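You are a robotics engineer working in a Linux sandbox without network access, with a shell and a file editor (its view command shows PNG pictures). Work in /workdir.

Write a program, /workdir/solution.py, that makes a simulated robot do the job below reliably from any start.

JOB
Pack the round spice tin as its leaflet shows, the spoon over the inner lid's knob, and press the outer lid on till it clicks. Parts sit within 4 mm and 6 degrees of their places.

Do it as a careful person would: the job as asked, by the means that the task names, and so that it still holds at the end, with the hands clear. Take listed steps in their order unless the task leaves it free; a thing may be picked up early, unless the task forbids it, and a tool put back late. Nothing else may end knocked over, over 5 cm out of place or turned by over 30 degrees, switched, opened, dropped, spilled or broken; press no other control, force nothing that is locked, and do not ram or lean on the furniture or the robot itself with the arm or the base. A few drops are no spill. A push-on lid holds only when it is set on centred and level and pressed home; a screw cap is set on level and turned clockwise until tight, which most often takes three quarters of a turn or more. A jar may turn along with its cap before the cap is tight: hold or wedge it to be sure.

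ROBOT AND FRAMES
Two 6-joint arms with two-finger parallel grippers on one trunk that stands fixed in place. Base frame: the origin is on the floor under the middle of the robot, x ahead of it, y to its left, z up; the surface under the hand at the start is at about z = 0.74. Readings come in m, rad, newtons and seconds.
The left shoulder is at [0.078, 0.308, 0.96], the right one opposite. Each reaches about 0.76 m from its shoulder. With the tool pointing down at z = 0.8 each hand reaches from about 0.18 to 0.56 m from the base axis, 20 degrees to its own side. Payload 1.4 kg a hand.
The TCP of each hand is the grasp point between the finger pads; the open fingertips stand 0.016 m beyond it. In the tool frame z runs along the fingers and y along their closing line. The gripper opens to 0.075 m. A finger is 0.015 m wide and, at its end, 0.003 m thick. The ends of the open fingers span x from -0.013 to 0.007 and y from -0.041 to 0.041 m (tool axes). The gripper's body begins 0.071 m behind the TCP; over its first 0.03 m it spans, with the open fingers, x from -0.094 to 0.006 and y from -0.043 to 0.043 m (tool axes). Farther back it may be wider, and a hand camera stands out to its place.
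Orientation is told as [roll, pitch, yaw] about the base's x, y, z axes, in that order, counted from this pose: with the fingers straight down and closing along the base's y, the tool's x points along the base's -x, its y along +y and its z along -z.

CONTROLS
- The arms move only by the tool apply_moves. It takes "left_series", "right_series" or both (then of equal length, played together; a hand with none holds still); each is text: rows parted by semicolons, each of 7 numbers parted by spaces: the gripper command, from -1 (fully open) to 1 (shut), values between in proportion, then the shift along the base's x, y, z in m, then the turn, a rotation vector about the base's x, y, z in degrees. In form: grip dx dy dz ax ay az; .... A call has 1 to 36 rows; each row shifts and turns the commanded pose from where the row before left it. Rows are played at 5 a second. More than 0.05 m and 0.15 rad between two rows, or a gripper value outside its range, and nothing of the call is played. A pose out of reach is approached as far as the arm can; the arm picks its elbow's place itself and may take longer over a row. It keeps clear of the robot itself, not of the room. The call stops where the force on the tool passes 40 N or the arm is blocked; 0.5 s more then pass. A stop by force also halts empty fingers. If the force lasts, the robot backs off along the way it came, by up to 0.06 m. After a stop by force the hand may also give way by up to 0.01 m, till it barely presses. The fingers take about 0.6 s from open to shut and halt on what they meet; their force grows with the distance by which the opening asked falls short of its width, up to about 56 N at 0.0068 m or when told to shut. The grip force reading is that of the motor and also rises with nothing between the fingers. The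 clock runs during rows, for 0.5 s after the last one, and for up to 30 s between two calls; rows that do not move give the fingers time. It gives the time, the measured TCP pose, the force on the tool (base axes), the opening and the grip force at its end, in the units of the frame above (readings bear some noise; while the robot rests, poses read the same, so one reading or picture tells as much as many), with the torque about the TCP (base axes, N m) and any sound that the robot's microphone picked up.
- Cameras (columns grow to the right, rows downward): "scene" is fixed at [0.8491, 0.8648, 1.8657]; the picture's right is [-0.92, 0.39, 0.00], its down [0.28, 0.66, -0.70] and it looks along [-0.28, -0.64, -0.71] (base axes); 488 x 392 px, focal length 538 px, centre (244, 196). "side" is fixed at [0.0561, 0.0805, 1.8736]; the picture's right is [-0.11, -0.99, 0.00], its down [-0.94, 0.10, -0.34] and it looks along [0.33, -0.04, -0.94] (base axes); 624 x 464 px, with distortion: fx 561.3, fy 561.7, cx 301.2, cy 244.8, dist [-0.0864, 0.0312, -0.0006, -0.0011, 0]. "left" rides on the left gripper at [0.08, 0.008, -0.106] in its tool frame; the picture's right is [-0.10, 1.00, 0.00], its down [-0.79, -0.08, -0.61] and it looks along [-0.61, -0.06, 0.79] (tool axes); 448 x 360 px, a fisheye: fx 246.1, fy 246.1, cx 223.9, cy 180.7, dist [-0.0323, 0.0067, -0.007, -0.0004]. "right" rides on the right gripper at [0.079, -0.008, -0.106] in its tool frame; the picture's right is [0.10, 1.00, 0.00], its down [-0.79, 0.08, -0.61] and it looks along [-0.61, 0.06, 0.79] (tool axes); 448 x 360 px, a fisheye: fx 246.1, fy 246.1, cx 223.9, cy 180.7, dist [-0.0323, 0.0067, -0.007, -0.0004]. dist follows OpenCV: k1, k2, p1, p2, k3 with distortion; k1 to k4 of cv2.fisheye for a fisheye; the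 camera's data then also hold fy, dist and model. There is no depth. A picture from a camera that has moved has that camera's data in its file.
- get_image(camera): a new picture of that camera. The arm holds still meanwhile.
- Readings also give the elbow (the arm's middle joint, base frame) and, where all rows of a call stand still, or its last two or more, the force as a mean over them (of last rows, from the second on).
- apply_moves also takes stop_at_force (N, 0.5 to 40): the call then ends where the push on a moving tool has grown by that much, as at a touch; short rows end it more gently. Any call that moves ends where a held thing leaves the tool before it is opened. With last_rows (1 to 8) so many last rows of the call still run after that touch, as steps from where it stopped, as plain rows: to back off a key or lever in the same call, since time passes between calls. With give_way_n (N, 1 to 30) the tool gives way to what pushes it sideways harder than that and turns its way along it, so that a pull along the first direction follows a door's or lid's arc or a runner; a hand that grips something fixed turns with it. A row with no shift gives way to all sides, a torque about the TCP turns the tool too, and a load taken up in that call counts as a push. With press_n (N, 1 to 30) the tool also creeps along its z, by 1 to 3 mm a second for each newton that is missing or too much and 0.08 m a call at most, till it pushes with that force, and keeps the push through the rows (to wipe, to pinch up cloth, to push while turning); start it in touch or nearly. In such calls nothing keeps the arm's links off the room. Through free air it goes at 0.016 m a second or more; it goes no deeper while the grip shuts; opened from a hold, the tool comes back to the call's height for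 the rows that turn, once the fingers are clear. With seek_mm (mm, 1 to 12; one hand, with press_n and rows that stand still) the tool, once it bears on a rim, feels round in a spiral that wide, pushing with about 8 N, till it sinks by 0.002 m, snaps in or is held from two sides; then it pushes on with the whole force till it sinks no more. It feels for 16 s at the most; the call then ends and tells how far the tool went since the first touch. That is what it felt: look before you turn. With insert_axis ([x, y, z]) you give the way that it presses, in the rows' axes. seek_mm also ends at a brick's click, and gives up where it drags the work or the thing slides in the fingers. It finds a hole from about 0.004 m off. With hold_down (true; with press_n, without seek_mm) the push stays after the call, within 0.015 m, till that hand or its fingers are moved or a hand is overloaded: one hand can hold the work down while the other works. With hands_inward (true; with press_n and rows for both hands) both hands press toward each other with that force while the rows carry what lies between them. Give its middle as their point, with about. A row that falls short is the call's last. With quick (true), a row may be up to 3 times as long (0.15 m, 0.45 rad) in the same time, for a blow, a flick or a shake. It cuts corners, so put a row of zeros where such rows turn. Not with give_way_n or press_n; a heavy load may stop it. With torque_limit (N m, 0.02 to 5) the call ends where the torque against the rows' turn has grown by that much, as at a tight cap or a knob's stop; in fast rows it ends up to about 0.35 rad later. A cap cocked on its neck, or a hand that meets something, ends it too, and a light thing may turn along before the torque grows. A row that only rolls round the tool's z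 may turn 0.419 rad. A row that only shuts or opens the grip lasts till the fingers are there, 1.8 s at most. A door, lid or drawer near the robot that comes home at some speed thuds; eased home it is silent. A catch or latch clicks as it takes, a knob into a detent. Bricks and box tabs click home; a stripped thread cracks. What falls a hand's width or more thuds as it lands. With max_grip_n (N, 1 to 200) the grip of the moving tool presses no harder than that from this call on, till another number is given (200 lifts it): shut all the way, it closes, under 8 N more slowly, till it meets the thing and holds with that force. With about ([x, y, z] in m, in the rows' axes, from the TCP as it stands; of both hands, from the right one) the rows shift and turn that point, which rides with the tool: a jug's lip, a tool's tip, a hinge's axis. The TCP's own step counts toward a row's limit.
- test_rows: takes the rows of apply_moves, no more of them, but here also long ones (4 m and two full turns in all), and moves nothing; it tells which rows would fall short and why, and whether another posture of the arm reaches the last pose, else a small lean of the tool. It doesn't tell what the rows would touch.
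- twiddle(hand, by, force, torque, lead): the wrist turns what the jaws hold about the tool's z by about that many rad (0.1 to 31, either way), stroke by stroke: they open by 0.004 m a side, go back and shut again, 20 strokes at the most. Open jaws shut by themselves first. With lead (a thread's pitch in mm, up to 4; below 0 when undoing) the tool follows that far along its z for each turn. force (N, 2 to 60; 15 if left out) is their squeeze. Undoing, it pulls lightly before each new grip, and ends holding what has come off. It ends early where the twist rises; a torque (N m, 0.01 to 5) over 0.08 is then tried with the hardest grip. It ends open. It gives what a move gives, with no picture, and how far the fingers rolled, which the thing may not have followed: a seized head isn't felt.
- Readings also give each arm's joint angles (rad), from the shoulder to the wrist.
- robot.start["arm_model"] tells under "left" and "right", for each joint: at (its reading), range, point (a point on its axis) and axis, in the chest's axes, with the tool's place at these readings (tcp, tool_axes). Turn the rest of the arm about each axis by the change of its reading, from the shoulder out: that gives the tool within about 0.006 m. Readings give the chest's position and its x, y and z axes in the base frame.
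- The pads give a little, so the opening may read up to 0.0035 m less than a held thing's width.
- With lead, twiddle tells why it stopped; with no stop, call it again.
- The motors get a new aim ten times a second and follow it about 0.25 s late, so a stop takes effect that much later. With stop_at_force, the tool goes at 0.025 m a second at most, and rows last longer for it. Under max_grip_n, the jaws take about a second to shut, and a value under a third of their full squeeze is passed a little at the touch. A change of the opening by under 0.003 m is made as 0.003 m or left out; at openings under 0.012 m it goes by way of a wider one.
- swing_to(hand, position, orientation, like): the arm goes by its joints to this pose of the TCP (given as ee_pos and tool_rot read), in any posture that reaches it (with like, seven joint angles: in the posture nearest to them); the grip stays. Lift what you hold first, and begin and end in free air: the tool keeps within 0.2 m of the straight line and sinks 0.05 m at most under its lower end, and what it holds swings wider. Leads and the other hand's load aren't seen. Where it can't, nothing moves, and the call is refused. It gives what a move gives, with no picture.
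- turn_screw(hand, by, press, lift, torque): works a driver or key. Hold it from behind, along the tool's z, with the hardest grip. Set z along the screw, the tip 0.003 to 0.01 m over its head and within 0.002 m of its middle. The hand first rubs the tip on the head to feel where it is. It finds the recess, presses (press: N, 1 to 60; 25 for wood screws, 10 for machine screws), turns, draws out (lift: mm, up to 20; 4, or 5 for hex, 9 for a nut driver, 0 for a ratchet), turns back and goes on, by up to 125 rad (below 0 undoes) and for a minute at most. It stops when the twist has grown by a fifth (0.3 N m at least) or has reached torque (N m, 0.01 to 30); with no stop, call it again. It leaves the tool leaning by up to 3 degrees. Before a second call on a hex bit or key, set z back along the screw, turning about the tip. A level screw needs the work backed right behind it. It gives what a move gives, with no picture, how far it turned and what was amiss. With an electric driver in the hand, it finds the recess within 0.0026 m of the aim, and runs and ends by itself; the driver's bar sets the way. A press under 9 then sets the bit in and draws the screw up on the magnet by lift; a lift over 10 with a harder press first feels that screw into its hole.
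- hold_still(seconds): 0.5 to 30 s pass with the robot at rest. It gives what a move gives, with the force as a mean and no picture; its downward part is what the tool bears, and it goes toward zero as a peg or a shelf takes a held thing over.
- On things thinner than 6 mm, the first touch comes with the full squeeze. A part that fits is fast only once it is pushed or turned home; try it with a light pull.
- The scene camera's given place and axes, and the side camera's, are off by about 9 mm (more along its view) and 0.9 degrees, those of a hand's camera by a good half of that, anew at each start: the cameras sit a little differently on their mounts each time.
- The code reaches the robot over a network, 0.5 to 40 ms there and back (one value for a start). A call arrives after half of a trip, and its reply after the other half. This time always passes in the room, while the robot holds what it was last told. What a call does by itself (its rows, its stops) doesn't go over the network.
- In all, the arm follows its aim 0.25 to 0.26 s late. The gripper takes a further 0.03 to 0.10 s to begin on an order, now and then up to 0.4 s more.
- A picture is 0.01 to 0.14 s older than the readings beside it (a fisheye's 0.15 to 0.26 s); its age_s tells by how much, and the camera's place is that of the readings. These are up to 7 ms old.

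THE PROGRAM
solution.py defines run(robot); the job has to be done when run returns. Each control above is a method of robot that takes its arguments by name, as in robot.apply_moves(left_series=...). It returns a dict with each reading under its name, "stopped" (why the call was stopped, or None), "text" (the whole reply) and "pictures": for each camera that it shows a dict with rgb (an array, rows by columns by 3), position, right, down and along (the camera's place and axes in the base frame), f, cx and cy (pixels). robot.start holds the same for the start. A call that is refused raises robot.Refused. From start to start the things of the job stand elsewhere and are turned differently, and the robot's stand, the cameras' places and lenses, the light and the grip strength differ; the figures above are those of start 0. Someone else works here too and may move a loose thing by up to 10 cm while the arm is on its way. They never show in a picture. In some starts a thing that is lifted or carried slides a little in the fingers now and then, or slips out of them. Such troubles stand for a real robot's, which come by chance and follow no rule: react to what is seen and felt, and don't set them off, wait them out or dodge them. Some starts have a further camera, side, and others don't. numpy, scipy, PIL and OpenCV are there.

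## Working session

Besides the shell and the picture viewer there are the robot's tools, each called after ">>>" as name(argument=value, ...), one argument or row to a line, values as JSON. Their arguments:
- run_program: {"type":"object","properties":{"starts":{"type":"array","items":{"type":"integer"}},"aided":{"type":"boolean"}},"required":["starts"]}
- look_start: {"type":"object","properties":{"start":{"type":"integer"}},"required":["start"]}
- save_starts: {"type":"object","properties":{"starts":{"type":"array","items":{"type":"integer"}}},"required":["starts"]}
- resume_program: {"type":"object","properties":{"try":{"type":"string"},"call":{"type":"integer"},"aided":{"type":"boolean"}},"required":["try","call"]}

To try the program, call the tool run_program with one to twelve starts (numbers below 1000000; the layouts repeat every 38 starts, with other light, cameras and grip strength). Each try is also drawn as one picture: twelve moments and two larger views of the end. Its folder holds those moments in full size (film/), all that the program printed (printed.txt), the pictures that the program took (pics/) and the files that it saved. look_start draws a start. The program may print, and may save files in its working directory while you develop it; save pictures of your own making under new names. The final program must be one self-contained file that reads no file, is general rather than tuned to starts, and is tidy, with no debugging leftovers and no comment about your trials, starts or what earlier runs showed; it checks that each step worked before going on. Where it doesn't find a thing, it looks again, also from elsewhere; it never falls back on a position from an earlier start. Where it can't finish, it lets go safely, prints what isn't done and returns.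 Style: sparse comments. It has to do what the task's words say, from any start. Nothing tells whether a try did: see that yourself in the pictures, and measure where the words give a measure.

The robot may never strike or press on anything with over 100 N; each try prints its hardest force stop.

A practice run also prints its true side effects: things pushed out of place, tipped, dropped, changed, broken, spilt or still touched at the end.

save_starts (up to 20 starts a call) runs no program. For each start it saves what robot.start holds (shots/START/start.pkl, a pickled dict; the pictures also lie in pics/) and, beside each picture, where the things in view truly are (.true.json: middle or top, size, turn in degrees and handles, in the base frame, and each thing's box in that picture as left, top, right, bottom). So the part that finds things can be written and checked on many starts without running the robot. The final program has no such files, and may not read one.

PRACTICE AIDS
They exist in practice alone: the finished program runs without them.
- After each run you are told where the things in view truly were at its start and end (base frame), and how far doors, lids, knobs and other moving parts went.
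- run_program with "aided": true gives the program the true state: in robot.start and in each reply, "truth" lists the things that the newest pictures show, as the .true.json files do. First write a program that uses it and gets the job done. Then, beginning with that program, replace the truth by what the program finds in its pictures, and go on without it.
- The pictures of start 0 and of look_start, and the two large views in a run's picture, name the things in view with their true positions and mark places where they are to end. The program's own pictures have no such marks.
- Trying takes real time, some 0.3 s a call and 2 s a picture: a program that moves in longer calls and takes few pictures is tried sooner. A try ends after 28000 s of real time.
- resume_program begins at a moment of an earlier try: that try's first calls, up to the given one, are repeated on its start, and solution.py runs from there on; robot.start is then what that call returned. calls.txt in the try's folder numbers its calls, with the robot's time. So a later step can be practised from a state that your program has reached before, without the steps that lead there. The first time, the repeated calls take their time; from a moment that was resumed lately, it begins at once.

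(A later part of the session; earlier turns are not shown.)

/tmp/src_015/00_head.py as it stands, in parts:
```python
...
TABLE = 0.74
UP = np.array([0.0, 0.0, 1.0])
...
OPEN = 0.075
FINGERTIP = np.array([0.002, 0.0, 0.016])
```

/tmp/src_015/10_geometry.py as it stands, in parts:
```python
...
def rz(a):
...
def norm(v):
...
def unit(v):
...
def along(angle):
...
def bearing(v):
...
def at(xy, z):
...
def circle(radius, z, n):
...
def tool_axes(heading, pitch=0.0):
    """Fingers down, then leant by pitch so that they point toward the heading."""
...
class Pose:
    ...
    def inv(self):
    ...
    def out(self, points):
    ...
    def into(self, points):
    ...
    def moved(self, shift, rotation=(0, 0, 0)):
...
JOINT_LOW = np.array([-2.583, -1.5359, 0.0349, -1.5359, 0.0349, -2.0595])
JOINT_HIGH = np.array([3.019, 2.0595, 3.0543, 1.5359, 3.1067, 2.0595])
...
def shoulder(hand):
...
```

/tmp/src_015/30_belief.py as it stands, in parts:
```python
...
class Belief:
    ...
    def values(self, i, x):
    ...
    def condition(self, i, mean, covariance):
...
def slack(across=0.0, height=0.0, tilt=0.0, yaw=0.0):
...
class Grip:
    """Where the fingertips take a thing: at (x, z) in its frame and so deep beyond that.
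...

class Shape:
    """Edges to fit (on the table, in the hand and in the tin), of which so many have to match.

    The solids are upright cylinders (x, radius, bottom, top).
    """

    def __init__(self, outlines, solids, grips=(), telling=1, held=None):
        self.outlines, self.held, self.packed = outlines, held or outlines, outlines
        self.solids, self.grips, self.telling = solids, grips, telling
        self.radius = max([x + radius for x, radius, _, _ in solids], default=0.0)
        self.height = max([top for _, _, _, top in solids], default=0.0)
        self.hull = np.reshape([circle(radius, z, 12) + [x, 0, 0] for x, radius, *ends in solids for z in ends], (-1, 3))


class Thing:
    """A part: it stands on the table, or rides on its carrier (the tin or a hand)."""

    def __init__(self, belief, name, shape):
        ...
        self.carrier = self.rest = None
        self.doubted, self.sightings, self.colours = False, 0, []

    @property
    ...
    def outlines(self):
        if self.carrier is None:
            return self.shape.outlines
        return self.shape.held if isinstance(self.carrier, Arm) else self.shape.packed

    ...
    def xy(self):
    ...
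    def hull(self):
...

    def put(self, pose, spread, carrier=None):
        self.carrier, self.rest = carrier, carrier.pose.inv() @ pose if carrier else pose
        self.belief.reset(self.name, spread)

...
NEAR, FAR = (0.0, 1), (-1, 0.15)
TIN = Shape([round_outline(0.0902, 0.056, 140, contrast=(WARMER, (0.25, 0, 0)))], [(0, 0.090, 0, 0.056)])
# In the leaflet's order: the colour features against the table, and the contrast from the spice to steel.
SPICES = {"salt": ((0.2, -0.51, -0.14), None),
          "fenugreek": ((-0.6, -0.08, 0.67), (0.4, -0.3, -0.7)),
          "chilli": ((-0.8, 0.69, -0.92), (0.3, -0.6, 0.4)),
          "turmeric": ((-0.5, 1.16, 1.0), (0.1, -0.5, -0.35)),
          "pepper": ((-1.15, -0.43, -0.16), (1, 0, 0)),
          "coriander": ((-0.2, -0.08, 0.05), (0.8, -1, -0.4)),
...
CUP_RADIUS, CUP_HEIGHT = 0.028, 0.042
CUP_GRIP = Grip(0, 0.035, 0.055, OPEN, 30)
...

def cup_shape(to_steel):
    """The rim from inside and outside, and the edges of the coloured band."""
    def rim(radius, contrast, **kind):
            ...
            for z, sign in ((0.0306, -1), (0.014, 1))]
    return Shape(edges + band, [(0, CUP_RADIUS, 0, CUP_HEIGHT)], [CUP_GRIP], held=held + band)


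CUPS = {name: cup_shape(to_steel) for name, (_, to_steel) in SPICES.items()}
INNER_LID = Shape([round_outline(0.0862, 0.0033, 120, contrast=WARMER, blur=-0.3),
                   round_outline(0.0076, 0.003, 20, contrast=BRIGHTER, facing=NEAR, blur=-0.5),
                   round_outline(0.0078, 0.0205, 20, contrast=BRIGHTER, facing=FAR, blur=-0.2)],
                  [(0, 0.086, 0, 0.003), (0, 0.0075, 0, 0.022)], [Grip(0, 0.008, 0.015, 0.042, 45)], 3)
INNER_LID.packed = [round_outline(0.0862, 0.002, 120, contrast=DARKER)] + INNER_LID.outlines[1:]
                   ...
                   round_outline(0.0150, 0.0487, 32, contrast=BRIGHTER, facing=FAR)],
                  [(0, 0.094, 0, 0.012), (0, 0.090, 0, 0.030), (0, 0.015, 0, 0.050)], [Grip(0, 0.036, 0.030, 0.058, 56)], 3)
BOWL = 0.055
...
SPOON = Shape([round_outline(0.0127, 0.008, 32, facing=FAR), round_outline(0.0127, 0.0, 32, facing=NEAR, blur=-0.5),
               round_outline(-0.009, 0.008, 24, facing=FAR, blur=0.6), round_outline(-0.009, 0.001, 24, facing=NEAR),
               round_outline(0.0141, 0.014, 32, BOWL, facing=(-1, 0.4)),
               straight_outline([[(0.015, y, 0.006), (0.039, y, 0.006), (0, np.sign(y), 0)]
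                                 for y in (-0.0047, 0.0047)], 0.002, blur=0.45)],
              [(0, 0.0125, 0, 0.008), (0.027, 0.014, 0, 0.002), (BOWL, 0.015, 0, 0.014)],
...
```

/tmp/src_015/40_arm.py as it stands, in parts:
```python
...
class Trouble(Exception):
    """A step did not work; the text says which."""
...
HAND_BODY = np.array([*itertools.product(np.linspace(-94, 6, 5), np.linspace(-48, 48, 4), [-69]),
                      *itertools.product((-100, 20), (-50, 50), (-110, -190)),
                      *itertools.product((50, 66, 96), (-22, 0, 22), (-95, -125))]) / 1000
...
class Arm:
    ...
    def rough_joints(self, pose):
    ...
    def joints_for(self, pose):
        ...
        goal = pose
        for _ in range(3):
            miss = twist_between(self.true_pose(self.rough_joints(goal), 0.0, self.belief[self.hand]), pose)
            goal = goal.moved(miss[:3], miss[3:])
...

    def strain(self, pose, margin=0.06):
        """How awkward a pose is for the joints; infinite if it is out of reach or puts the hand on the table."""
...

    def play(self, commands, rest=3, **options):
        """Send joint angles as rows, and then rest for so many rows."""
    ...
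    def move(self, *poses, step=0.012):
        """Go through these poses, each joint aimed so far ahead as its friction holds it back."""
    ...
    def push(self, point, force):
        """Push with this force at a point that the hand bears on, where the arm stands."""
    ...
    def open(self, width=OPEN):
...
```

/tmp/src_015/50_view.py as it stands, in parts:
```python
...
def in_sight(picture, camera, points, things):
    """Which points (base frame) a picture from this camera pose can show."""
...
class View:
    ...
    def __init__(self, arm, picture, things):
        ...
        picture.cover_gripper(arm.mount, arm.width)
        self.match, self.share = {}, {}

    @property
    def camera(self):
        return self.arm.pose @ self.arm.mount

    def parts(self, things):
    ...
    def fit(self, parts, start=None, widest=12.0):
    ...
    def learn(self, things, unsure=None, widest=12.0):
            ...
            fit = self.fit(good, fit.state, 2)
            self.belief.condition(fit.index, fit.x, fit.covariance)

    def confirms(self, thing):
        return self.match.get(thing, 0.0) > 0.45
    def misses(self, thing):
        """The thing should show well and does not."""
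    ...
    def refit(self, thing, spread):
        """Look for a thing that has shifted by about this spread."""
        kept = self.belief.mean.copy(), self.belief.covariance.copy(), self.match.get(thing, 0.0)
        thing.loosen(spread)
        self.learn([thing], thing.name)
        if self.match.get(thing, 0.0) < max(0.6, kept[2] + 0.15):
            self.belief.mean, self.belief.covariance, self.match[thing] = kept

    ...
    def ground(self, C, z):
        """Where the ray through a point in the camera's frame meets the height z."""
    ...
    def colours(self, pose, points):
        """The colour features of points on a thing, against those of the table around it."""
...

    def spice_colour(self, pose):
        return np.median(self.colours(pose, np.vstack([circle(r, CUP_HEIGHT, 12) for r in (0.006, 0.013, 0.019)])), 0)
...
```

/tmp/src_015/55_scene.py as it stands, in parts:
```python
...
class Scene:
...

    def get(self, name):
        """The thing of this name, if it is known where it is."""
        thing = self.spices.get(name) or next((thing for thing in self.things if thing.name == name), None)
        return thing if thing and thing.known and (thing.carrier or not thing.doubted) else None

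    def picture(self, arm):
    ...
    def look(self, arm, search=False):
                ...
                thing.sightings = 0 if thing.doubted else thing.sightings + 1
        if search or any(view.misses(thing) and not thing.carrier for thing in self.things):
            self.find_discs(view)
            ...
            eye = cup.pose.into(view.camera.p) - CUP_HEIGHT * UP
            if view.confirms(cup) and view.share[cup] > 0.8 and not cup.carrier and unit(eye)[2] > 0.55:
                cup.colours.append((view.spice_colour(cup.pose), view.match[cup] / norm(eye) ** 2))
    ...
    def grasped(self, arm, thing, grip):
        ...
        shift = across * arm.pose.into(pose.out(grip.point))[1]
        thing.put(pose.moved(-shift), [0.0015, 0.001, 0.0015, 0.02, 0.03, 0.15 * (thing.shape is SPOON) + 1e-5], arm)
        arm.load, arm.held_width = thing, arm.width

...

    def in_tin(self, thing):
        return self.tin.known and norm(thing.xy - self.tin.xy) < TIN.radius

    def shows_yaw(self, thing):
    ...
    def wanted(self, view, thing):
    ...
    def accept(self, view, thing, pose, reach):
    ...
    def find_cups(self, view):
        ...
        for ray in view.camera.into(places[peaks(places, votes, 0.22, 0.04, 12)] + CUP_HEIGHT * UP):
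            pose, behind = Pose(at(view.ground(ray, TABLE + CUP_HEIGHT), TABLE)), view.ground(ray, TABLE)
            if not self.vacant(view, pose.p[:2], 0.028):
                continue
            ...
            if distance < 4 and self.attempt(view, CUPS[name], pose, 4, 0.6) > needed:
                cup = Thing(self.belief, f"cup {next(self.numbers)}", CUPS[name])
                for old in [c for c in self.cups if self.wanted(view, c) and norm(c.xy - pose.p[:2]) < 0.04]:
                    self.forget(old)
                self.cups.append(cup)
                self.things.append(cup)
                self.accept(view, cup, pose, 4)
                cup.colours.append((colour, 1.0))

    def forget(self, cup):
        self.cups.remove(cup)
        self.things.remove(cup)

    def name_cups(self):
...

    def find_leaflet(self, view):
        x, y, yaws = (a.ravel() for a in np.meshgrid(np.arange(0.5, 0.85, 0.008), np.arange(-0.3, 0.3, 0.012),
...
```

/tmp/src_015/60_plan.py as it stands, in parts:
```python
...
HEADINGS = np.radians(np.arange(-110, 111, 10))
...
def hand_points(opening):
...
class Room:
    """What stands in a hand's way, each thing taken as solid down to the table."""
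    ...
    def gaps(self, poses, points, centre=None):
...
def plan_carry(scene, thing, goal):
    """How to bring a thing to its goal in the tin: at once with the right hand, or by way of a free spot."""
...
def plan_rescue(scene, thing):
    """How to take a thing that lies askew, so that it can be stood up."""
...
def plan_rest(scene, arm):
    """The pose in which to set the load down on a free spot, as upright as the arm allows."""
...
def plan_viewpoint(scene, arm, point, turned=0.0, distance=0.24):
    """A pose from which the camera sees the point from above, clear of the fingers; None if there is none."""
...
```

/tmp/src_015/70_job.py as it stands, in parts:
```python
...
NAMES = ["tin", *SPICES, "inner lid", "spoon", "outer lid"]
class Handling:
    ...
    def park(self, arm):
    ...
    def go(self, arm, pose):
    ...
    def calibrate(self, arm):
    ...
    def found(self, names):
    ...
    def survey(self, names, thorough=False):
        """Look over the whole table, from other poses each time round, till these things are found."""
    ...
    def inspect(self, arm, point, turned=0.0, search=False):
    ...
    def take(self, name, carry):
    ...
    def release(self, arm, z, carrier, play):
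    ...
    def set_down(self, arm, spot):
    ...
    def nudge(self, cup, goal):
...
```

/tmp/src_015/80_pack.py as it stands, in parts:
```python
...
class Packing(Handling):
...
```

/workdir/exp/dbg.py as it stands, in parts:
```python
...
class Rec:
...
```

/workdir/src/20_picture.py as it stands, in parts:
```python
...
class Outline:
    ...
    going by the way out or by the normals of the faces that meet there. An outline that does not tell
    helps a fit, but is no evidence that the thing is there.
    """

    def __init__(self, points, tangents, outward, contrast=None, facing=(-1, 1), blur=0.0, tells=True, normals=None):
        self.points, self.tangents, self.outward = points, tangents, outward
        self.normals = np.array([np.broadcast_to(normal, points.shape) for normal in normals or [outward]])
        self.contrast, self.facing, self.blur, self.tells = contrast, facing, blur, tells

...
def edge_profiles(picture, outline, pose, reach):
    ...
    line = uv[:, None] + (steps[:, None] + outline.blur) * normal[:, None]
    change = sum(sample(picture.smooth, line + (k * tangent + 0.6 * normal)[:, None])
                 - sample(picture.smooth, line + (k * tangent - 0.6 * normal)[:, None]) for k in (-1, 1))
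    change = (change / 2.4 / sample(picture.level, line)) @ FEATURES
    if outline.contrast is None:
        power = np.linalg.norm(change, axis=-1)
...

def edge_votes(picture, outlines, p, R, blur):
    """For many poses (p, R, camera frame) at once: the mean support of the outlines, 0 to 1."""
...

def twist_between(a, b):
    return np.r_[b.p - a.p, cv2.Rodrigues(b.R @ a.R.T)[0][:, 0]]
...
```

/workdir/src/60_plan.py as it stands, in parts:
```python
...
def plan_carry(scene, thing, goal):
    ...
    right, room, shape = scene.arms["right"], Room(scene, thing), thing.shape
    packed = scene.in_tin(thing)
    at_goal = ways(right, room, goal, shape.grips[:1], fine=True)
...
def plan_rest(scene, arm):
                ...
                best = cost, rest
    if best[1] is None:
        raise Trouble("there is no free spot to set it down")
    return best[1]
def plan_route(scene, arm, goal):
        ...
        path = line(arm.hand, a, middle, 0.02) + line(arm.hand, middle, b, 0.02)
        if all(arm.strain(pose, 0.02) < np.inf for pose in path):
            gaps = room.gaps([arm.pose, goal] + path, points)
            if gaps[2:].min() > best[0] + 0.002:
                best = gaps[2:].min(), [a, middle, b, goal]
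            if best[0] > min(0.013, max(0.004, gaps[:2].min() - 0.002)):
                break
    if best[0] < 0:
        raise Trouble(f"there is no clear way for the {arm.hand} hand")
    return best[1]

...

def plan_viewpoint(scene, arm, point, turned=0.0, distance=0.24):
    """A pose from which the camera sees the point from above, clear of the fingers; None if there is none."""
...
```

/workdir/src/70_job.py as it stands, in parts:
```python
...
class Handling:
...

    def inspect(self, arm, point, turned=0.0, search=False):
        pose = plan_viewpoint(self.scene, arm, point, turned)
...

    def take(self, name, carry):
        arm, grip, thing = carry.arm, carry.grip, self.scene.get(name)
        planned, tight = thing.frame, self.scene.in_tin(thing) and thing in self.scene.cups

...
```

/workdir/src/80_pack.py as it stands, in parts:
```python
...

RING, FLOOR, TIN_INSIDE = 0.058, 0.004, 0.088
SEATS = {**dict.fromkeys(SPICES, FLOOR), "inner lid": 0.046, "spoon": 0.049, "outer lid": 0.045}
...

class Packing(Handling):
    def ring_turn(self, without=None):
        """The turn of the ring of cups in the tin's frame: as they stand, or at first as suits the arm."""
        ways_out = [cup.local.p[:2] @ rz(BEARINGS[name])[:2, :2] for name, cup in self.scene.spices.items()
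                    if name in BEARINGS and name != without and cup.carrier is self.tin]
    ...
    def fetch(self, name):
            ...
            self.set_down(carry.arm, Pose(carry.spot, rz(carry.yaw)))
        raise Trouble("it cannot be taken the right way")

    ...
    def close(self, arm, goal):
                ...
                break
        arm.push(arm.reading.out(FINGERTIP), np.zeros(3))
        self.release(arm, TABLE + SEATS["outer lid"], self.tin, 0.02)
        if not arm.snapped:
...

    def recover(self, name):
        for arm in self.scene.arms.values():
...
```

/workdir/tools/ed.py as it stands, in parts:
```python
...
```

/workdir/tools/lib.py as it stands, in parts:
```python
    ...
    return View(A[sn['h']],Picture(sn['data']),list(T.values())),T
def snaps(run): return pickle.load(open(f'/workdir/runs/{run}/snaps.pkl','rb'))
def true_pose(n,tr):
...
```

View /workdir/view/a.png

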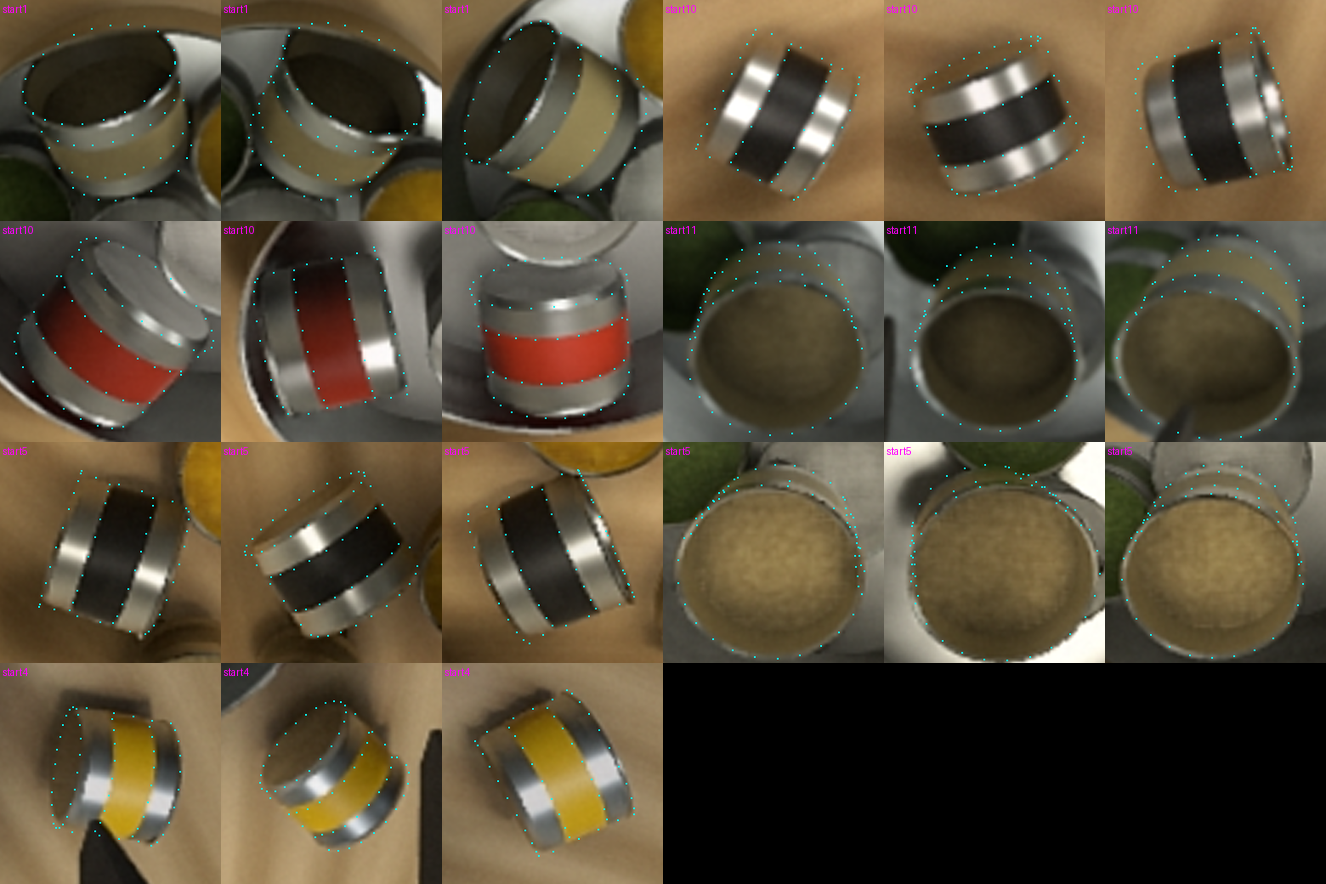

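```bash
cd /workdir/tools && export OMP_NUM_THREADS=1 OPENBLAS_NUM_THREADS=1; grep -c '?tin' ../runs/01[45]_*/trace.txt | tr '\n' ' '; python3 - <<'E'
from ed import *
f='20_picture.py'
between(f,'def edge_votes','def twist_between','''def edge_votes(picture, outlines, p, R, blur, turning=False):
    """For many poses (p, R, camera frame) at once: the mean support of the outlines, 0 to 1.

    With turning, only the points count that face the eye in each pose.
    """
    if len(p) > 2000:
        R = np.broadcast_to(R, (len(p), 3, 3))
        return np.concatenate([edge_votes(picture, outlines, p[k:k + 2000], R[k:k + 2000], blur, turning)
                               for k in range(0, len(p), 2000)])
    total, seen, count = 0.0, 0, 0
    for outline in outlines:
        C = outline.points @ np.swapaxes(R, -1, -2) + p[:, None]
        faces = outline.faces(-(p[:, None] @ R)[:, 0]) if turning else np.ones(C.shape[:2], bool)
        uv, normal = edge_normals(picture, outline, C, R)
        field, (v, u) = picture.edge_field(outline.contrast, blur), picture.cells(uv)
        way = np.round(np.arctan2(normal[..., 1], normal[..., 0]) / (2 * np.pi) * 16).astype(int) % 16
        shown = faces & (picture.free[v, u] > 0) & (C[..., 2] > 0.01)
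        total, seen, count = total + (field[v, u, way] * shown).sum(1), seen + shown.sum(1), count + faces.sum(1)
    return total / np.maximum(seen, 0.7 * count)


def patch_votes(picture, patch, likeness, p, R):
    """For many poses at once: the likeness, 0 to 1, summed over the share of a patch that is in sight."""
    cells = picture.cells(picture.pixels(patch.points @ np.swapaxes(R, -1, -2) + p[:, None]))
    shown = patch.faces(-(p[:, None] @ R)[:, 0]) & (picture.free[cells] > 0)
    return (likeness[cells] * shown).mean(1)


''')
f='30_belief.py'
between(f,'class Shape:','class Thing:','''class Shape:
    """Edges to fit (on the table, in the hand, in the tin and fallen), of which so many have to match.

    The solids are upright cylinders (x, radius, bottom, top). A patch is a surface with its colour and weight.
    """

    def __init__(self, outlines, solids, grips=(), telling=1, held=None, fallen=None, patches=()):
        self.outlines, self.held, self.packed = outlines, held or outlines, outlines
        self.fallen = fallen or [Outline(o.points, o.tangents, o.outward, None, o.facing, o.blur) for o in outlines]
        self.solids, self.grips, self.telling, self.patches = solids, grips, telling, patches
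        self.radius = max([x + radius for x, radius, _, _ in solids], default=0.0)
        self.height = max([top for _, _, _, top in solids], default=0.0)
        self.hull = np.reshape([circle(radius, z, 12) + [x, 0, 0] for x, radius, *ends in solids for z in ends], (-1, 3))


''')
sub(f,'''        self.doubted, self.sightings, self.colours = False, 0, []
''','''        self.doubted, self.fallen, self.sightings, self.colours = False, False, 0, []
''')
sub(f,'''        if self.carrier is None:
            return self.shape.outlines
''','''        if self.fallen:
            return self.shape.fallen
        if self.carrier is None:
            return self.shape.outlines
''')
sub(f,'''    def put(self, pose, spread, carrier=None):
        self.carrier, self.rest = carrier, carrier.pose.inv() @ pose if carrier else pose
''','''    def put(self, pose, spread, carrier=None, fallen=False):
        self.carrier, self.rest, self.fallen = carrier, carrier.pose.inv() @ pose if carrier else pose, fallen
''')
sub(f,'''def cup_shape(to_steel):
''','''def cup_from_all_sides():
    """The edges of the band, of the rim and of the foot, and the flanks."""
    radial = circle(1.0, 0.0, 32)

    def ring(radius, z, way, normals, least):
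        return Outline(circle(radius, z, 32), np.cross(UP, radial), np.tile(way, (32, 1)), facing=(least, 1), normals=normals)

    flanks = np.vstack([circle(0.0267, z, 32) for z in (0.008, 0.018, 0.027, 0.036)])
    return [ring(0.0267, 0.0306, UP, [radial], 0.2), ring(0.0267, 0.014, -UP, [radial], 0.2),
            ring(0.0275, CUP_HEIGHT, UP, [radial, UP], 0.0), ring(0.0252, 0.001, -UP, [radial, -UP], 0.0),
            Outline(flanks, np.tile(UP, (128, 1)), np.tile(radial, (4, 1)), facing=(-0.1, 0.1))]


def flat_patch(radius, z, normal=UP):
    return round_outline(radius, z, 12, facing=(0.3, 1), normals=[normal])


def cup_shape(colour, to_steel):
''')
sub(f,'''    return Shape(edges + band, [(0, CUP_RADIUS, 0, CUP_HEIGHT)], [CUP_GRIP], held=held + band)
''','''    lit, shaded = np.add(colour, [0.2, 0, 0]), np.add(colour, [-0.4, 0, 0])
    patches = [(round_outline(0.0267, 0.0223, 24, facing=(0.3, 1)), lit, 0.5),
               (flat_patch(0.015, CUP_HEIGHT), shaded, 0.15), (flat_patch(0.015, 0.0, -UP), shaded, -0.15)]
    return Shape(edges + band, [(0, CUP_RADIUS, 0, CUP_HEIGHT)], [CUP_GRIP], 1, held + band, cup_from_all_sides(), patches)
''')
sub(f,'''CUPS = {name: cup_shape(to_steel) for name, (_, to_steel) in SPICES.items()}
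''','''CUPS = {name: cup_shape(*looks) for name, looks in SPICES.items()}
BLACK = (-1.2, -0.5, -0.15)
''')
sub(f,'''[Grip(0, 0.008, 0.015, 0.042, 45)], 3)''','''[Grip(0, 0.008, 0.015, 0.042, 45)], 3,
                  patches=[(flat_patch(0.004, 0.02), BLACK, 0.15)])''')
sub(f,'''[Grip(0, 0.036, 0.030, 0.058, 56)], 3)''','''[Grip(0, 0.036, 0.030, 0.058, 56)], 3,
                  patches=[(flat_patch(0.011, 0.049), BLACK, 0.15)])''')

f='40_arm.py'
between(f,'    def strain(self','    def play(self','''    def leeway(self, pose):
        """The joints at a pose, and how far each is from its limit and the elbow from straight."""
        q = self.rough_joints(pose)
        return q, np.r_[np.minimum(q - JOINT_LOW, JOINT_HIGH - q), (q[2] - 0.5) / 2]

    def strain(self, pose):
        """How awkward a pose is for the joints; infinite if it is out of reach or puts the hand on the table."""
        q, leeway = self.leeway(pose)
        if leeway.min() < 0.06 or pose.out(HAND_BODY)[:, 2].min() < TABLE + 0.012:
            return np.inf
        return float((np.maximum(0.25 - leeway, 0) ** 2).sum() / 0.01 + (q[5] / 1.5) ** 2 + ((q[4] - np.pi / 2) / 0.6) ** 2)

''')

f='50_view.py'
sub(f,'''        self.match, self.share = {}, {}

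    @property
    def camera(self):
        return self.arm.pose @ self.arm.mount
''','''        self.match, self.share, self.camera = {}, {}, arm.pose @ arm.mount
''')
sub(f,'''            self.belief.condition(fit.index, fit.x, fit.covariance)
''','''            self.belief.condition(fit.index, fit.x, fit.covariance)
            self.camera = self.arm.pose @ self.arm.mount
''')
sub(f,'''        kept = self.belief.mean.copy(), self.belief.covariance.copy(), self.match.get(thing, 0.0)
''','''        kept = self.belief.mean.copy(), self.belief.covariance.copy(), self.match.get(thing, 0.0), self.camera
''')
sub(f,'''self.belief.covariance, self.match[thing] = kept''','''self.belief.covariance, self.match[thing], self.camera = kept''')
sub(f,'''    def spice_colour(self''','''    def likeness(self, colour):
        """For each pixel: how like it is to this colour, which is counted against the table's."""
        features, places = np.log(self.picture.smooth + 6) @ FEATURES, self.places(0.02)
        places = places[(places[:, 0] < 0.6) & in_sight(self.picture, self.camera, places, self.things)]
        table = np.median(sample(features, self.picture.pixels(self.camera.into(places))), 0) if len(places) else 0.0
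        return np.exp(-(((features - table - colour) / [0.7, 0.42, 0.35]) ** 2).sum(-1))

    def support(self, shape, p, R, blur):
        """How well the edges and colours show a fallen thing, for many poses at once."""
        p, R = self.camera.into(p), self.camera.R.T @ R
        votes = edge_votes(self.picture, shape.fallen, p, R, blur, turning=True) * (1 + blur) / 2
        return votes + sum(weight * patch_votes(self.picture, patch, self.likeness(colour), p, R)
                           for patch, colour, weight in shape.patches)

    def spice_colour(self''')

f='55_scene.py'
sub(f,'''    def get(self, name):
        """The thing of this name, if it is known where it is."""
        thing = self.spices.get(name) or next((thing for thing in self.things if thing.name == name), None)
''','''    def named(self, name):
        return self.spices.get(name) or next((thing for thing in self.things if thing.name == name), None)

    def get(self, name):
        """The thing of this name, if it is known where it is."""
        thing = self.named(name)
''')
sub(f,'''        if search or any(view.misses(thing) and not thing.carrier for thing in self.things):''','''        if search or any(thing.doubted and not thing.carrier for thing in self.things):''')
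sub(f,'''and not cup.carrier and unit(eye)[2] > 0.55:''','''and not (cup.carrier or cup.fallen) and unit(eye)[2] > 0.55:''')
sub(f,'''0.15 * (thing.shape is SPOON) + 1e-5], arm)''','''0.15 * (thing.shape is SPOON) + 1e-5],
                  arm, thing.fallen)''')
sub(f,'''    def in_tin(self, thing):
        return self.tin.known and norm(thing.xy - self.tin.xy) < TIN.radius
''','''    def lose(self, thing):
        thing.put(Pose(at(thing.xy, TABLE)), slack(0.01))
        thing.doubted, thing.sightings = True, 0

    def in_tin(self, xy):
        return self.tin.known and norm(xy - self.tin.xy) < TIN.radius
''')
sub(f,'''            pose, behind = Pose(at(view.ground(ray, TABLE + CUP_HEIGHT), TABLE)), view.ground(ray, TABLE)
''','''            floor = TABLE + FLOOR * self.in_tin(view.ground(ray, TABLE + CUP_HEIGHT)[:2])
            pose, behind = Pose(at(view.ground(ray, floor + CUP_HEIGHT), floor)), view.ground(ray, floor)
''')
sub(f,'''                cup = Thing(self.belief, f"cup {next(self.numbers)}", CUPS[name])
                for old in [c for c in self.cups if self.wanted(view, c) and norm(c.xy - pose.p[:2]) < 0.04]:
                    self.forget(old)
                self.cups.append(cup)
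                self.things.append(cup)
                self.accept(view, cup, pose, 4)
                cup.colours.append((colour, 1.0))
''','''                for old in [c for c in self.cups if self.wanted(view, c) and norm(c.xy - pose.p[:2]) < 0.04]:
                    self.forget(old)
                self.accept(view, self.new_cup(name, colour), pose, 4)

    def new_cup(self, name, colour):
        cup = Thing(self.belief, f"cup {next(self.numbers)}", CUPS[name])
        cup.colours.append((colour, 1.0))
        self.cups.append(cup)
        self.things.append(cup)
        return cup
''')
sub(f,'''    def find_leaflet(self''','''    def find_fallen(self, views, name, xy, reach):
        """The support and the pose, lying or propped up near xy, that these pictures show best."""
        shape, random = CUPS.get(name) or self.named(name).shape, np.random.default_rng(0)
        n, middle = int(4000 + reach ** 2 * 1.2e6), shape.hull.mean(0)
        standing = [t for t in self.things if t.known and (t.carrier or not t.doubted) and t is not self.named(name)]
        cups = np.reshape([t.hull.mean(0) for t in standing if t in self.cups], (-1, 3))
        # Each guess holds the middle's x and y, the height above the table, the lean about x and y, and the yaw.
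        leans = np.where(np.arange(n) % 2, random.uniform(0, 1.7, n), 1.52) if name in SPICES else random.uniform(0, 0.5, n)
        guesses = np.c_[xy + (reach * np.sqrt(random.random(n)) * along(random.uniform(0, 2 * np.pi, n))).T,
                        random.uniform(0, 0.06, n) * (np.arange(n) % 2),
                        (leans * along(random.uniform(0, 2 * np.pi, n))).T, random.uniform(0, 2 * np.pi, n)]
        for blur, kept, spread in ((3.5, 500, 1), (2.5, 150, 0.5), (1.5, 60, 0.25), (1.0, 1, 0)):
            propped = sum(np.linalg.norm(guesses[:, :2] - t.xy, axis=1) < t.shape.radius + shape.radius / 2 for t in standing)
            guesses[:, 2] = np.maximum(guesses[:, 2], 0) * (propped > 0)
            R = (Rotation.from_rotvec(guesses[:, [3, 4, 5]] * [1, 1, 0]) * Rotation.from_rotvec(guesses[:, 5:] * UP)).as_matrix()
            middles = np.c_[guesses[:, :2], TABLE + guesses[:, 2] - ((shape.hull - middle) @ R[:, 2].T).min(0)]
            votes = np.mean([view.support(shape, middles - R @ middle, R, blur) for view in views], 0)
            votes[(np.linalg.norm(middles[:, None] - cups, axis=2) < 0.036).any(1)] = -1
            best = np.argsort(-votes)[:kept]
            guesses = np.repeat(guesses[best], 6000 // kept, 0)
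            guesses += random.normal(0, spread, guesses.shape) * [0.005, 0.005, 0.005, 0.2, 0.2, 0.2]
        return votes[best[0]], Pose(middles[best[0]] - R[best[0]] @ middle, R[best[0]])

    def accept_fallen(self, name, pose):
        thing = self.spices[name] = self.named(name) or self.new_cup(name, SPICES[name][0])
        thing.put(pose, slack(0.002, 0.002, 0.05, 0.05 * (thing.shape is SPOON)), fallen=True)
        thing.doubted, thing.sightings = False, 2

    def find_leaflet(self''')
sub(f,'''        thing = self.spices[name] = self.named(name) or self.new_cup(name, SPICES[name][0])
''','''        thing = self.named(name) or self.spices.setdefault(name, self.new_cup(name, SPICES[name][0]))
''')
sub('30_belief.py','''TIN = Shape(''','''FLOOR, TIN_INSIDE = 0.004, 0.088
TIN = Shape(''')
sub('80_pack.py','RING, FLOOR, TIN_INSIDE = 0.058, 0.004, 0.088','RING = 0.058')

f='60_plan.py'
sub(f,'packed = scene.in_tin(thing)','packed = scene.in_tin(thing.xy)')
between(f,'        if all(arm.strain(pose, 0.02)','    if best[0] < 0:','''        gaps = room.gaps([arm.pose, goal] + path, points)
        gap = min(gap + 0.25 * min(0.0, arm.leeway(pose)[1].min() - 0.02) for gap, pose in zip(gaps[2:], path))
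        short = min(0.0, *(arm.leeway(pose)[1].min() - 0.02 for pose in path))
        if gap > 0 and min(gap, 0.013) + 0.1 * short > best[0] + 0.002:
            best = min(gap, 0.013) + 0.1 * short, [a, middle, b, goal]
        if best[0] >= min(0.013, max(0.004, gaps[:2].min() - 0.002)):
            break
''')
sub(f,'    if best[0] < 0:\n','    if best[1] is None:\n')
between(f,'def plan_viewpoint',None,'''def plan_viewpoint(scene, arm, point, way):
    """A pose from which the camera sees the point from about this way, clear of the fingers; None if there is none."""
    room, points, outward, best = Room(scene), hand_points(OPEN), bearing(point - shoulder(arm.hand)), (np.inf, None)
    aims = 0.24 * unit(np.array([[0, -0.33, 1], [0, -0.55, 1], [0.5, -0.3, 1], [-0.5, -0.3, 1]]))
    for heading, pitch, aim in itertools.product(HEADINGS[1::2], np.radians([-15, 0, 12, 24, 36]), aims):
        R = tool_axes(outward + heading, pitch)
        tool = Pose(point - R @ arm.mount.out(aim), R)
        tool = tool.moved(max(0.0, TABLE + 0.115 - tool.out(points)[:, 2].min()) * UP)
        cost = arm.strain(tool) + (pitch / 0.4) ** 2 + (norm(unit(tool.out(arm.mount.p) - point) - unit(way)) / 0.12) ** 2
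        if cost < best[0] and room.gaps([tool], points)[0] > 0.02:
            shown = in_sight(scene.pictures[arm.hand], tool @ arm.mount, point + circle(0.04, 0.0, 12), [])
            best = min(best, (cost + 30 * (1 - shown.mean()), tool), key=lambda option: option[0])
    return best[1]
''')

f='70_job.py'
between(f,'    def inspect(self','    def take(self','''    def inspect(self, arm, point, way=UP, search=False):
        pose = plan_viewpoint(self.scene, arm, point, way)
        if pose:
            self.go(arm, pose)
            return self.scene.look(arm, search)

    def search_near(self, name, xy):
        """Look around a place from several sides, for the thing standing and then for it fallen."""
        arm, views = self.scene.arms["right" if xy[1] < 0.06 else "left"], []
        turned = self.random.uniform(0, 2 * np.pi)
        for way in (UP, *circle(0.5, 1.0, 3) @ rz(turned)):
            if self.found([name]):
                return
            views += filter(None, [self.inspect(arm, at(xy, TABLE + 0.03), way, search=True)])
        if self.found([name]) or name == "tin" or not views:
            return
        _, pose = self.scene.find_fallen(views, name, xy, 0.17)
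        # Only a look at both ends tells the mouth of a lying cup from its foot.
        middle, axis = pose.out(0.02 * UP), at(along(bearing(pose.R[:, 2])), 0)
        views = list(filter(None, [self.inspect(arm, middle, way, search=True) for way in (UP + axis, UP - axis, UP)]))
        if views and not self.found([name]):
            support, pose = self.scene.find_fallen(views, name, middle[:2], 0.03)
            if support > 0.25:
                self.scene.accept_fallen(name, pose)

    def locate(self, name):
        """The thing of this name; if it is not where it was, look around there and then everywhere."""
        last = self.scene.named(name)
        if last and last.known:
            self.search_near(name, last.xy)
        self.survey([name])
        return self.scene.get(name)

''')
sub(f,'self.scene.in_tin(thing) and','self.scene.in_tin(thing.xy) and')

f='80_pack.py'
between(f,'        for _ in range(3):\n            self.locate("tin")','        raise Trouble("it cannot be taken','''        for _ in range(4):
            self.locate("tin")
            thing = self.locate(name)
            carry = plan_rescue(self.scene, thing) if thing.fallen else plan_carry(self.scene, thing, self.seat(name))
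            self.take(name, carry)
            if thing.fallen:
                self.set_down(carry.arm, plan_rest(self.scene, carry.arm))
            elif carry.spot is None:
                return carry.yaw
            else:
                self.set_down(carry.arm, Pose(carry.spot, rz(carry.yaw)))
''')
between(f,'    def recover(self',None,'''    def free_hands(self):
        for arm in self.scene.arms.values():
            if arm.load and abs(arm.width - arm.held_width) < 0.005:
                self.set_down(arm, plan_rest(self.scene, arm))
            elif arm.load:
                self.scene.lose(arm.load)
                arm.load = None
                arm.move(arm.pose.moved(max(0.01, TABLE + 0.13 - arm.pose.p[2]) * UP))
                arm.open()
            elif arm.grip > 0.9:
                arm.open(arm.width + 0.02)

    def in_place(self, name):
        """Whether the thing is seen in its seat, or so near to it that a cup only needs a nudge."""
        thing = self.locate(name)
        miss = twist_between(thing.frame, self.seat(name))
        limit = 0.01 if name in SPICES else 0.004
        if name == "outer lid" or norm(miss[:2]) > limit or abs(miss[2]) > 0.004 or norm(miss[3:]) > 0.06:
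            return name == "outer lid" and self.clicked
        if not thing.carrier:
            thing.put(Pose(at(thing.xy, TABLE + SEATS[name]), rz(bearing(thing.pose.R[:, 0]))), slack(0.002, 0.0004, 0.003), self.tin)
        return True

    def see_to(self, name):
        for _ in range(7):
            try:
                self.free_hands()
                self.locate("tin")
                if name in SPICES or name == "inner lid":
                    self.tidy()
                if not self.in_place(name):
                    self.pack(name)
                if self.in_place(name):
                    return
            except Trouble as trouble:
                print(f"{name}: {trouble}")
        raise Trouble(f"the {name} could not be put in its place")

    def run(self):
        for arm in self.scene.arms.values():
            self.calibrate(arm)
        self.survey(NAMES, thorough=True)
        for name in NAMES[1:]:
            self.see_to(name)
        self.park(self.right)
''')
sub(f,'''class Packing(Handling):
''','''class Packing(Handling):
    clicked = False

''')
sub(f,'''        arm.push(arm.reading.out(FINGERTIP), np.zeros(3))
''','''        self.clicked = arm.snapped
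        arm.push(arm.reading.out(FINGERTIP), np.zeros(3))
''')
E
grep -n 'view.camera\|self.camera' ../src/5*.py | wc -l
```

```text
../runs/014_start0/trace.txt:1 ../runs/014_start1/trace.txt:0 ../runs/014_start17/trace.txt:0 ../runs/014_start27/trace.txt:0 ../runs/014_start3/trace.txt:0 ../runs/014_start4/trace.txt:0 ../runs/014_start6/trace.txt:0 ../runs/014_start7/trace.txt:0 ../runs/014_start8/trace.txt:0 ../runs/014_start9/trace.txt:0 ../runs/015_start0/trace.txt:1 ../runs/015_start1/trace.txt:0 ../runs/015_start10/trace.txt:0 ../runs/015_start11/trace.txt:0 ../runs/015_start14/trace.txt:0 ../runs/015_start16/trace.txt:0 ../runs/015_start2/trace.txt:1 ../runs/015_start5/trace.txt:0 16
```

```bash
cd /workdir/tools && export OMP_NUM_THREADS=1 OPENBLAS_NUM_THREADS=1; python3 - <<'E'
from ed import *
f='60_plan.py'
between(f,'        gaps = room.gaps([arm.pose, goal] + path','        if best[0] >= min(','''        gaps = room.gaps([arm.pose, goal] + path, points)
        short = np.array([max(0.0, 0.02 - arm.leeway(pose)[1].min()) for pose in path])
        merit = min(0.013, (gaps[2:] - 0.25 * short).min())
        if merit > 0 and merit - 0.1 * short.max() > best[0] + 0.001:
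            best = merit - 0.1 * short.max(), [a, middle, b, goal]
''')
E
grep -h ' release' ../runs/01[45]_*/trace.txt | grep ' r \| l ' | python3 -c "
import sys,re,collections
D=collections.defaultdict(list)
for l in sys.stdin:
    m=re.search(r'release(\S*)\s+(\S+)\s+est.* m(-?[\d.]+)/',l)
    if m and 'set_down' not in m[1]: D[m[2]].append(float(m[3]))
for k,v in D.items(): print(k,len(v),sorted(v)[:10])
"; grep -h '?tin' ../runs/01[45]_*/trace.txt | cut -c1-170; cat ../runs/01[45]_*/trace.txt | grep -o '?[a-z]*' | sort | uniq -c
```

```text
salt 17 [0.25, 0.35, 0.48, 0.54, 0.56, 0.56, 0.58, 0.58, 0.6, 0.6]
fenug 16 [0.85, 0.85, 0.86, 0.88, 0.91, 0.93, 0.94, 0.95, 0.95, 0.96]
chill 12 [0.9, 0.91, 0.95, 0.95, 0.95, 0.97, 0.98, 0.98, 1.0, 1.0]
turme 11 [0.78, 0.91, 0.95, 0.96, 0.97, 0.98, 1.0, 1.0, 1.0, 1.0]
peppe 10 [0.98, 1.0, 1.0, 1.0, 1.0, 1.0, 1.0, 1.0, 1.0, 1.0]
coria 8 [0.85, 0.94, 0.96, 0.98, 0.98, 1.0, 1.0, 1.0]
cumin 8 [0.77, 0.79, 0.96, 0.98, 1.0, 1.0, 1.0, 1.0]
inner 8 [0.88, 0.92, 0.93, 0.94, 0.95, 0.98, 1.0, 1.0]
spoon 7 [0.94, 0.95, 0.96, 0.96, 0.96, 0.97, 1.0]
outer 7 [0.74, 0.83, 0.85, 0.87, 0.89, 0.95, 0.97]
329 r check<take<fetch       spoon est[-167.0 -57.3   0.9] m0.87/0.43 err[ -0.4   0.6   0.9] t0 yaw-0.5 F[  0.6  -0.3   0.5] w30.0 0.5s ?tin:0.43
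124 l topple<tried           peppe est[-174.0 167.0  48.5] m0.95/0.41 tilt61.4 err[  1.0 -20.0  32.5] t63 F[  0.4   0.6  -0.6] w54.3 0.8s ?tin:0.41 ?cumin:0.42
187 r topple<tried           turme est[-52.4 -98.4  49.2] m1.00/0.25 tilt61.3 err[  3.6  18.6  34.2] t62 F[ -0.5  -0.1  -0.3] w53.6 0.8s ?tin:0.25 ?coria:0.40
     14 ?chill
     28 ?coria
     18 ?cumin
      7 ?peppe
     53 ?salt
      3 ?tin
     14 ?turme
```

```bash
cd /workdir/tools && export OMP_NUM_THREADS=1 OPENBLAS_NUM_THREADS=1; cat > t_salt.py <<'E'
from lib import *
ims=[];labs=[]
for run in sorted(os.path.basename(d) for d in glob.glob('/workdir/runs/01[45]_*') if os.path.exists(d+'/snaps.pkl')):
    SN=[s for s in snaps(run) if any(d['name']=='salt' and d['carrier']=='tin' for d in s['things']) and 'salt' in s['after'] and s['after']['salt'][2] is not None and s['target'] in SPICES]
    if not SN: continue
    pick=[SN[0],min(SN[1:12],key=lambda s:s['after']['salt'][2])] if len(SN)>1 else SN
    for s in pick:
        pic=Picture(reply(run,s['call'])['pictures'][s['hand']]); cam=Pose(*s['cam']); p=s['after']['salt'][0]+.035*UP
        d=dict(cam=cam,pic=pic); im,M=crop(d,p,.045); ims.append(Image.fromarray(im)); labs.append('%s:%d %.2f'%(run[2:].replace('start',''),s['call'],s['after']['salt'][2]))
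sheet(ims[:35],'/workdir/view/a.png',7,.95,labs)
E
python3 t_salt.py
```

```text
(no output)
```

View /workdir/view/a.png

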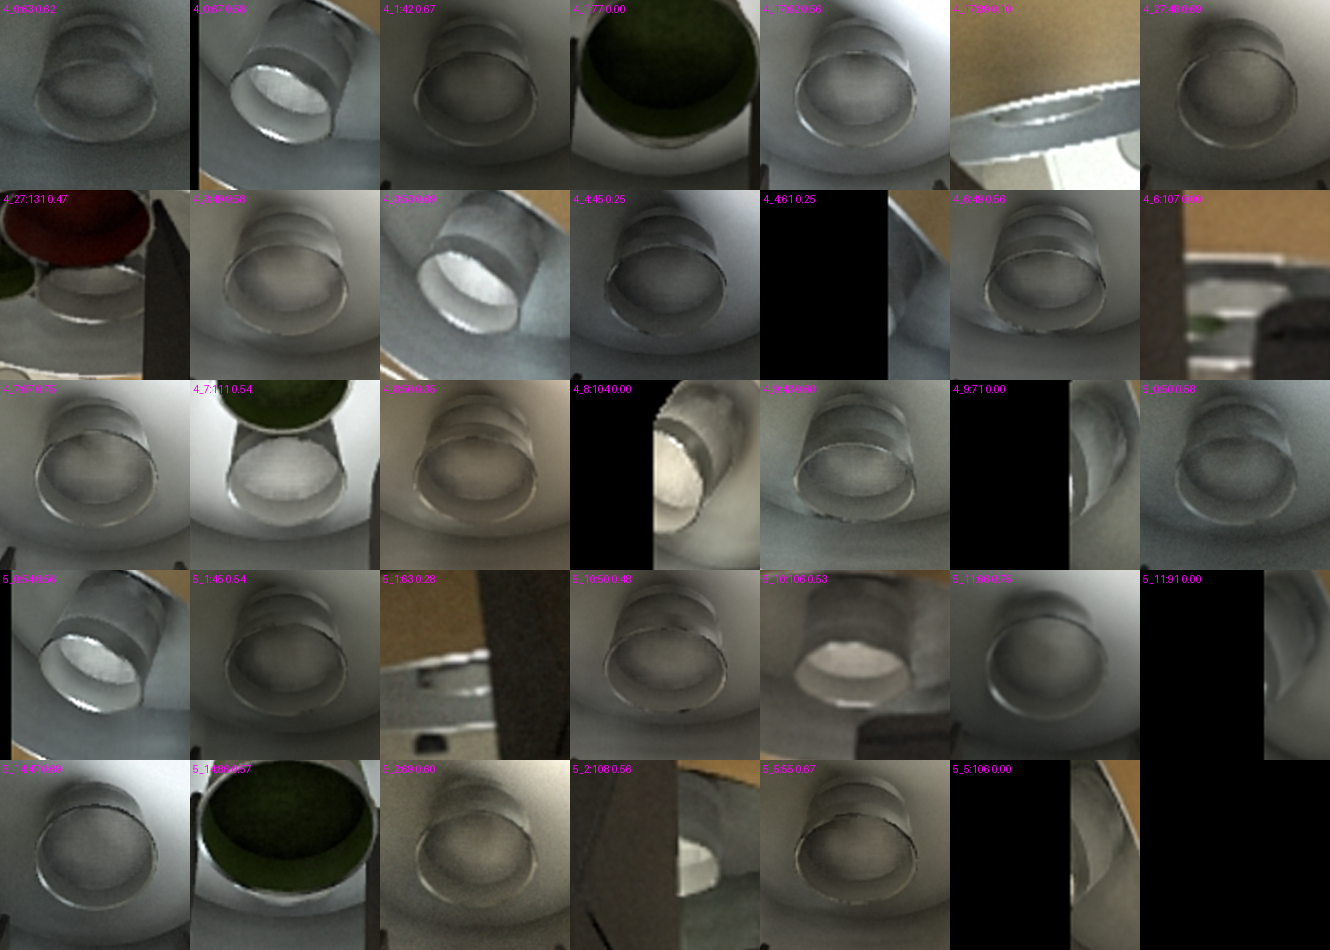

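```bash
cd /workdir/tools && export OMP_NUM_THREADS=1 OPENBLAS_NUM_THREADS=1; cat > /tmp/p1.py <<'E'
CUPS['salt'].packed=[round_outline(0.0274,CUP_HEIGHT,48)]
E
cat > /tmp/p2.py <<'E'
CUPS['salt'].packed=[round_outline(0.0274,CUP_HEIGHT,48,contrast=((1.6,0,0),(-1.6,0,0)))]
E
cat > /tmp/p3.py <<'E'
CUPS['salt'].packed=[round_outline(0.0279,CUP_HEIGHT,48,contrast=(-1.6,0,0),facing=(-1,0)),round_outline(0.0274,CUP_HEIGHT,48,contrast=((1.6,0,0),(-1.6,0,0)),facing=(0,1))]; CUPS['salt'].telling=1
E
time python3 replay.py '014_start[04789]' '015_start10' | grep 'packed salt'; for p in 1 2 3; do python3 replay.py -p /tmp/p$p.py '014_start[04789]' '015_start10' | grep 'packed salt'; done
```

```text
packed salt      n187 mean [-0.07  0.18  0.43] sd [0.65 0.6  0.11] max 1.9 m 0.71 miss 19  
packed salt      n188 mean [-0.09  0.28  0.41] sd [0.94 0.88 0.13] max 2.9 m 0.74 miss 1  
packed salt      n188 mean [-0.07  0.3   0.41] sd [0.93 0.88 0.13] max 2.9 m 0.75 miss 0  
packed salt      n186 mean [-0.11  0.2   0.3 ] sd [0.8  0.69 0.12] max 4.2 m 0.83 miss 4  
real	1m34.770s
user	2m50.726s
sys	0m2.383s
```

```bash
cd /workdir/tools && export OMP_NUM_THREADS=1 OPENBLAS_NUM_THREADS=1; python3 - <<'E'
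from ed import *
f='20_picture.py'
between(f,'    change = sum(sample(picture.smooth','    if outline.contrast is None:','''    taps = ((-1.4, -0.5), (0, 1), (1.4, -0.5)) if outline.thin else ((-0.6, -1 / 2.4), (0.6, 1 / 2.4))
    change = sum(weight * sample(picture.smooth, line + (k * tangent + across * normal)[:, None])
                 for k in (-1, 1) for across, weight in taps)
    change = (change / sample(picture.level, line)) @ FEATURES
''')
sub(f,'''    def __init__(self, points, tangents, outward, contrast=None, facing=(-1, 1), blur=0.0, tells=True, normals=None):
        self.points, self.tangents, self.outward = points, tangents, outward
''','''    def __init__(self, points, tangents, outward, contrast=None, facing=(-1, 1), blur=0.0,
                 tells=True, normals=None, thin=False):
        self.points, self.tangents, self.outward, self.thin = points, tangents, outward, thin
''')
sub(f,'''but is no evidence that the thing is there.
''','''but is no evidence that the thing is there. A thin one is a line rather than a step.
''')
E
cat > /tmp/p1.py <<'E'
CUPS['salt'].packed=[round_outline(0.0274,CUP_HEIGHT,48,thin=True)]
E
cat > /tmp/p2.py <<'E'
CUPS['salt'].packed=[round_outline(0.0274,CUP_HEIGHT,48,thin=True),round_outline(0.0278,CUP_HEIGHT,48,contrast=DARKER)]
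E
cat > /tmp/p3.py <<'E'
CUPS['salt'].packed=CUPS['salt'].packed+[round_outline(0.0274,CUP_HEIGHT,48,thin=True)]
E
for p in 1 2 3; do python3 replay.py -p /tmp/p$p.py '014_start[04789]' '015_start10' | grep 'packed salt'; done
```

```text
packed salt      n187 mean [ 0.03  0.53 -0.1 ] sd [0.67 0.8  0.23] max 3.9 m 0.76 miss 0  
packed salt      n187 mean [-0.15  0.21  0.24] sd [0.48 0.47 0.06] max 1.1 m 0.81 miss 0  
packed salt      n187 mean [-0.16  0.18  0.3 ] sd [0.48 0.48 0.07] max 1.1 m 0.81 miss 0  
```

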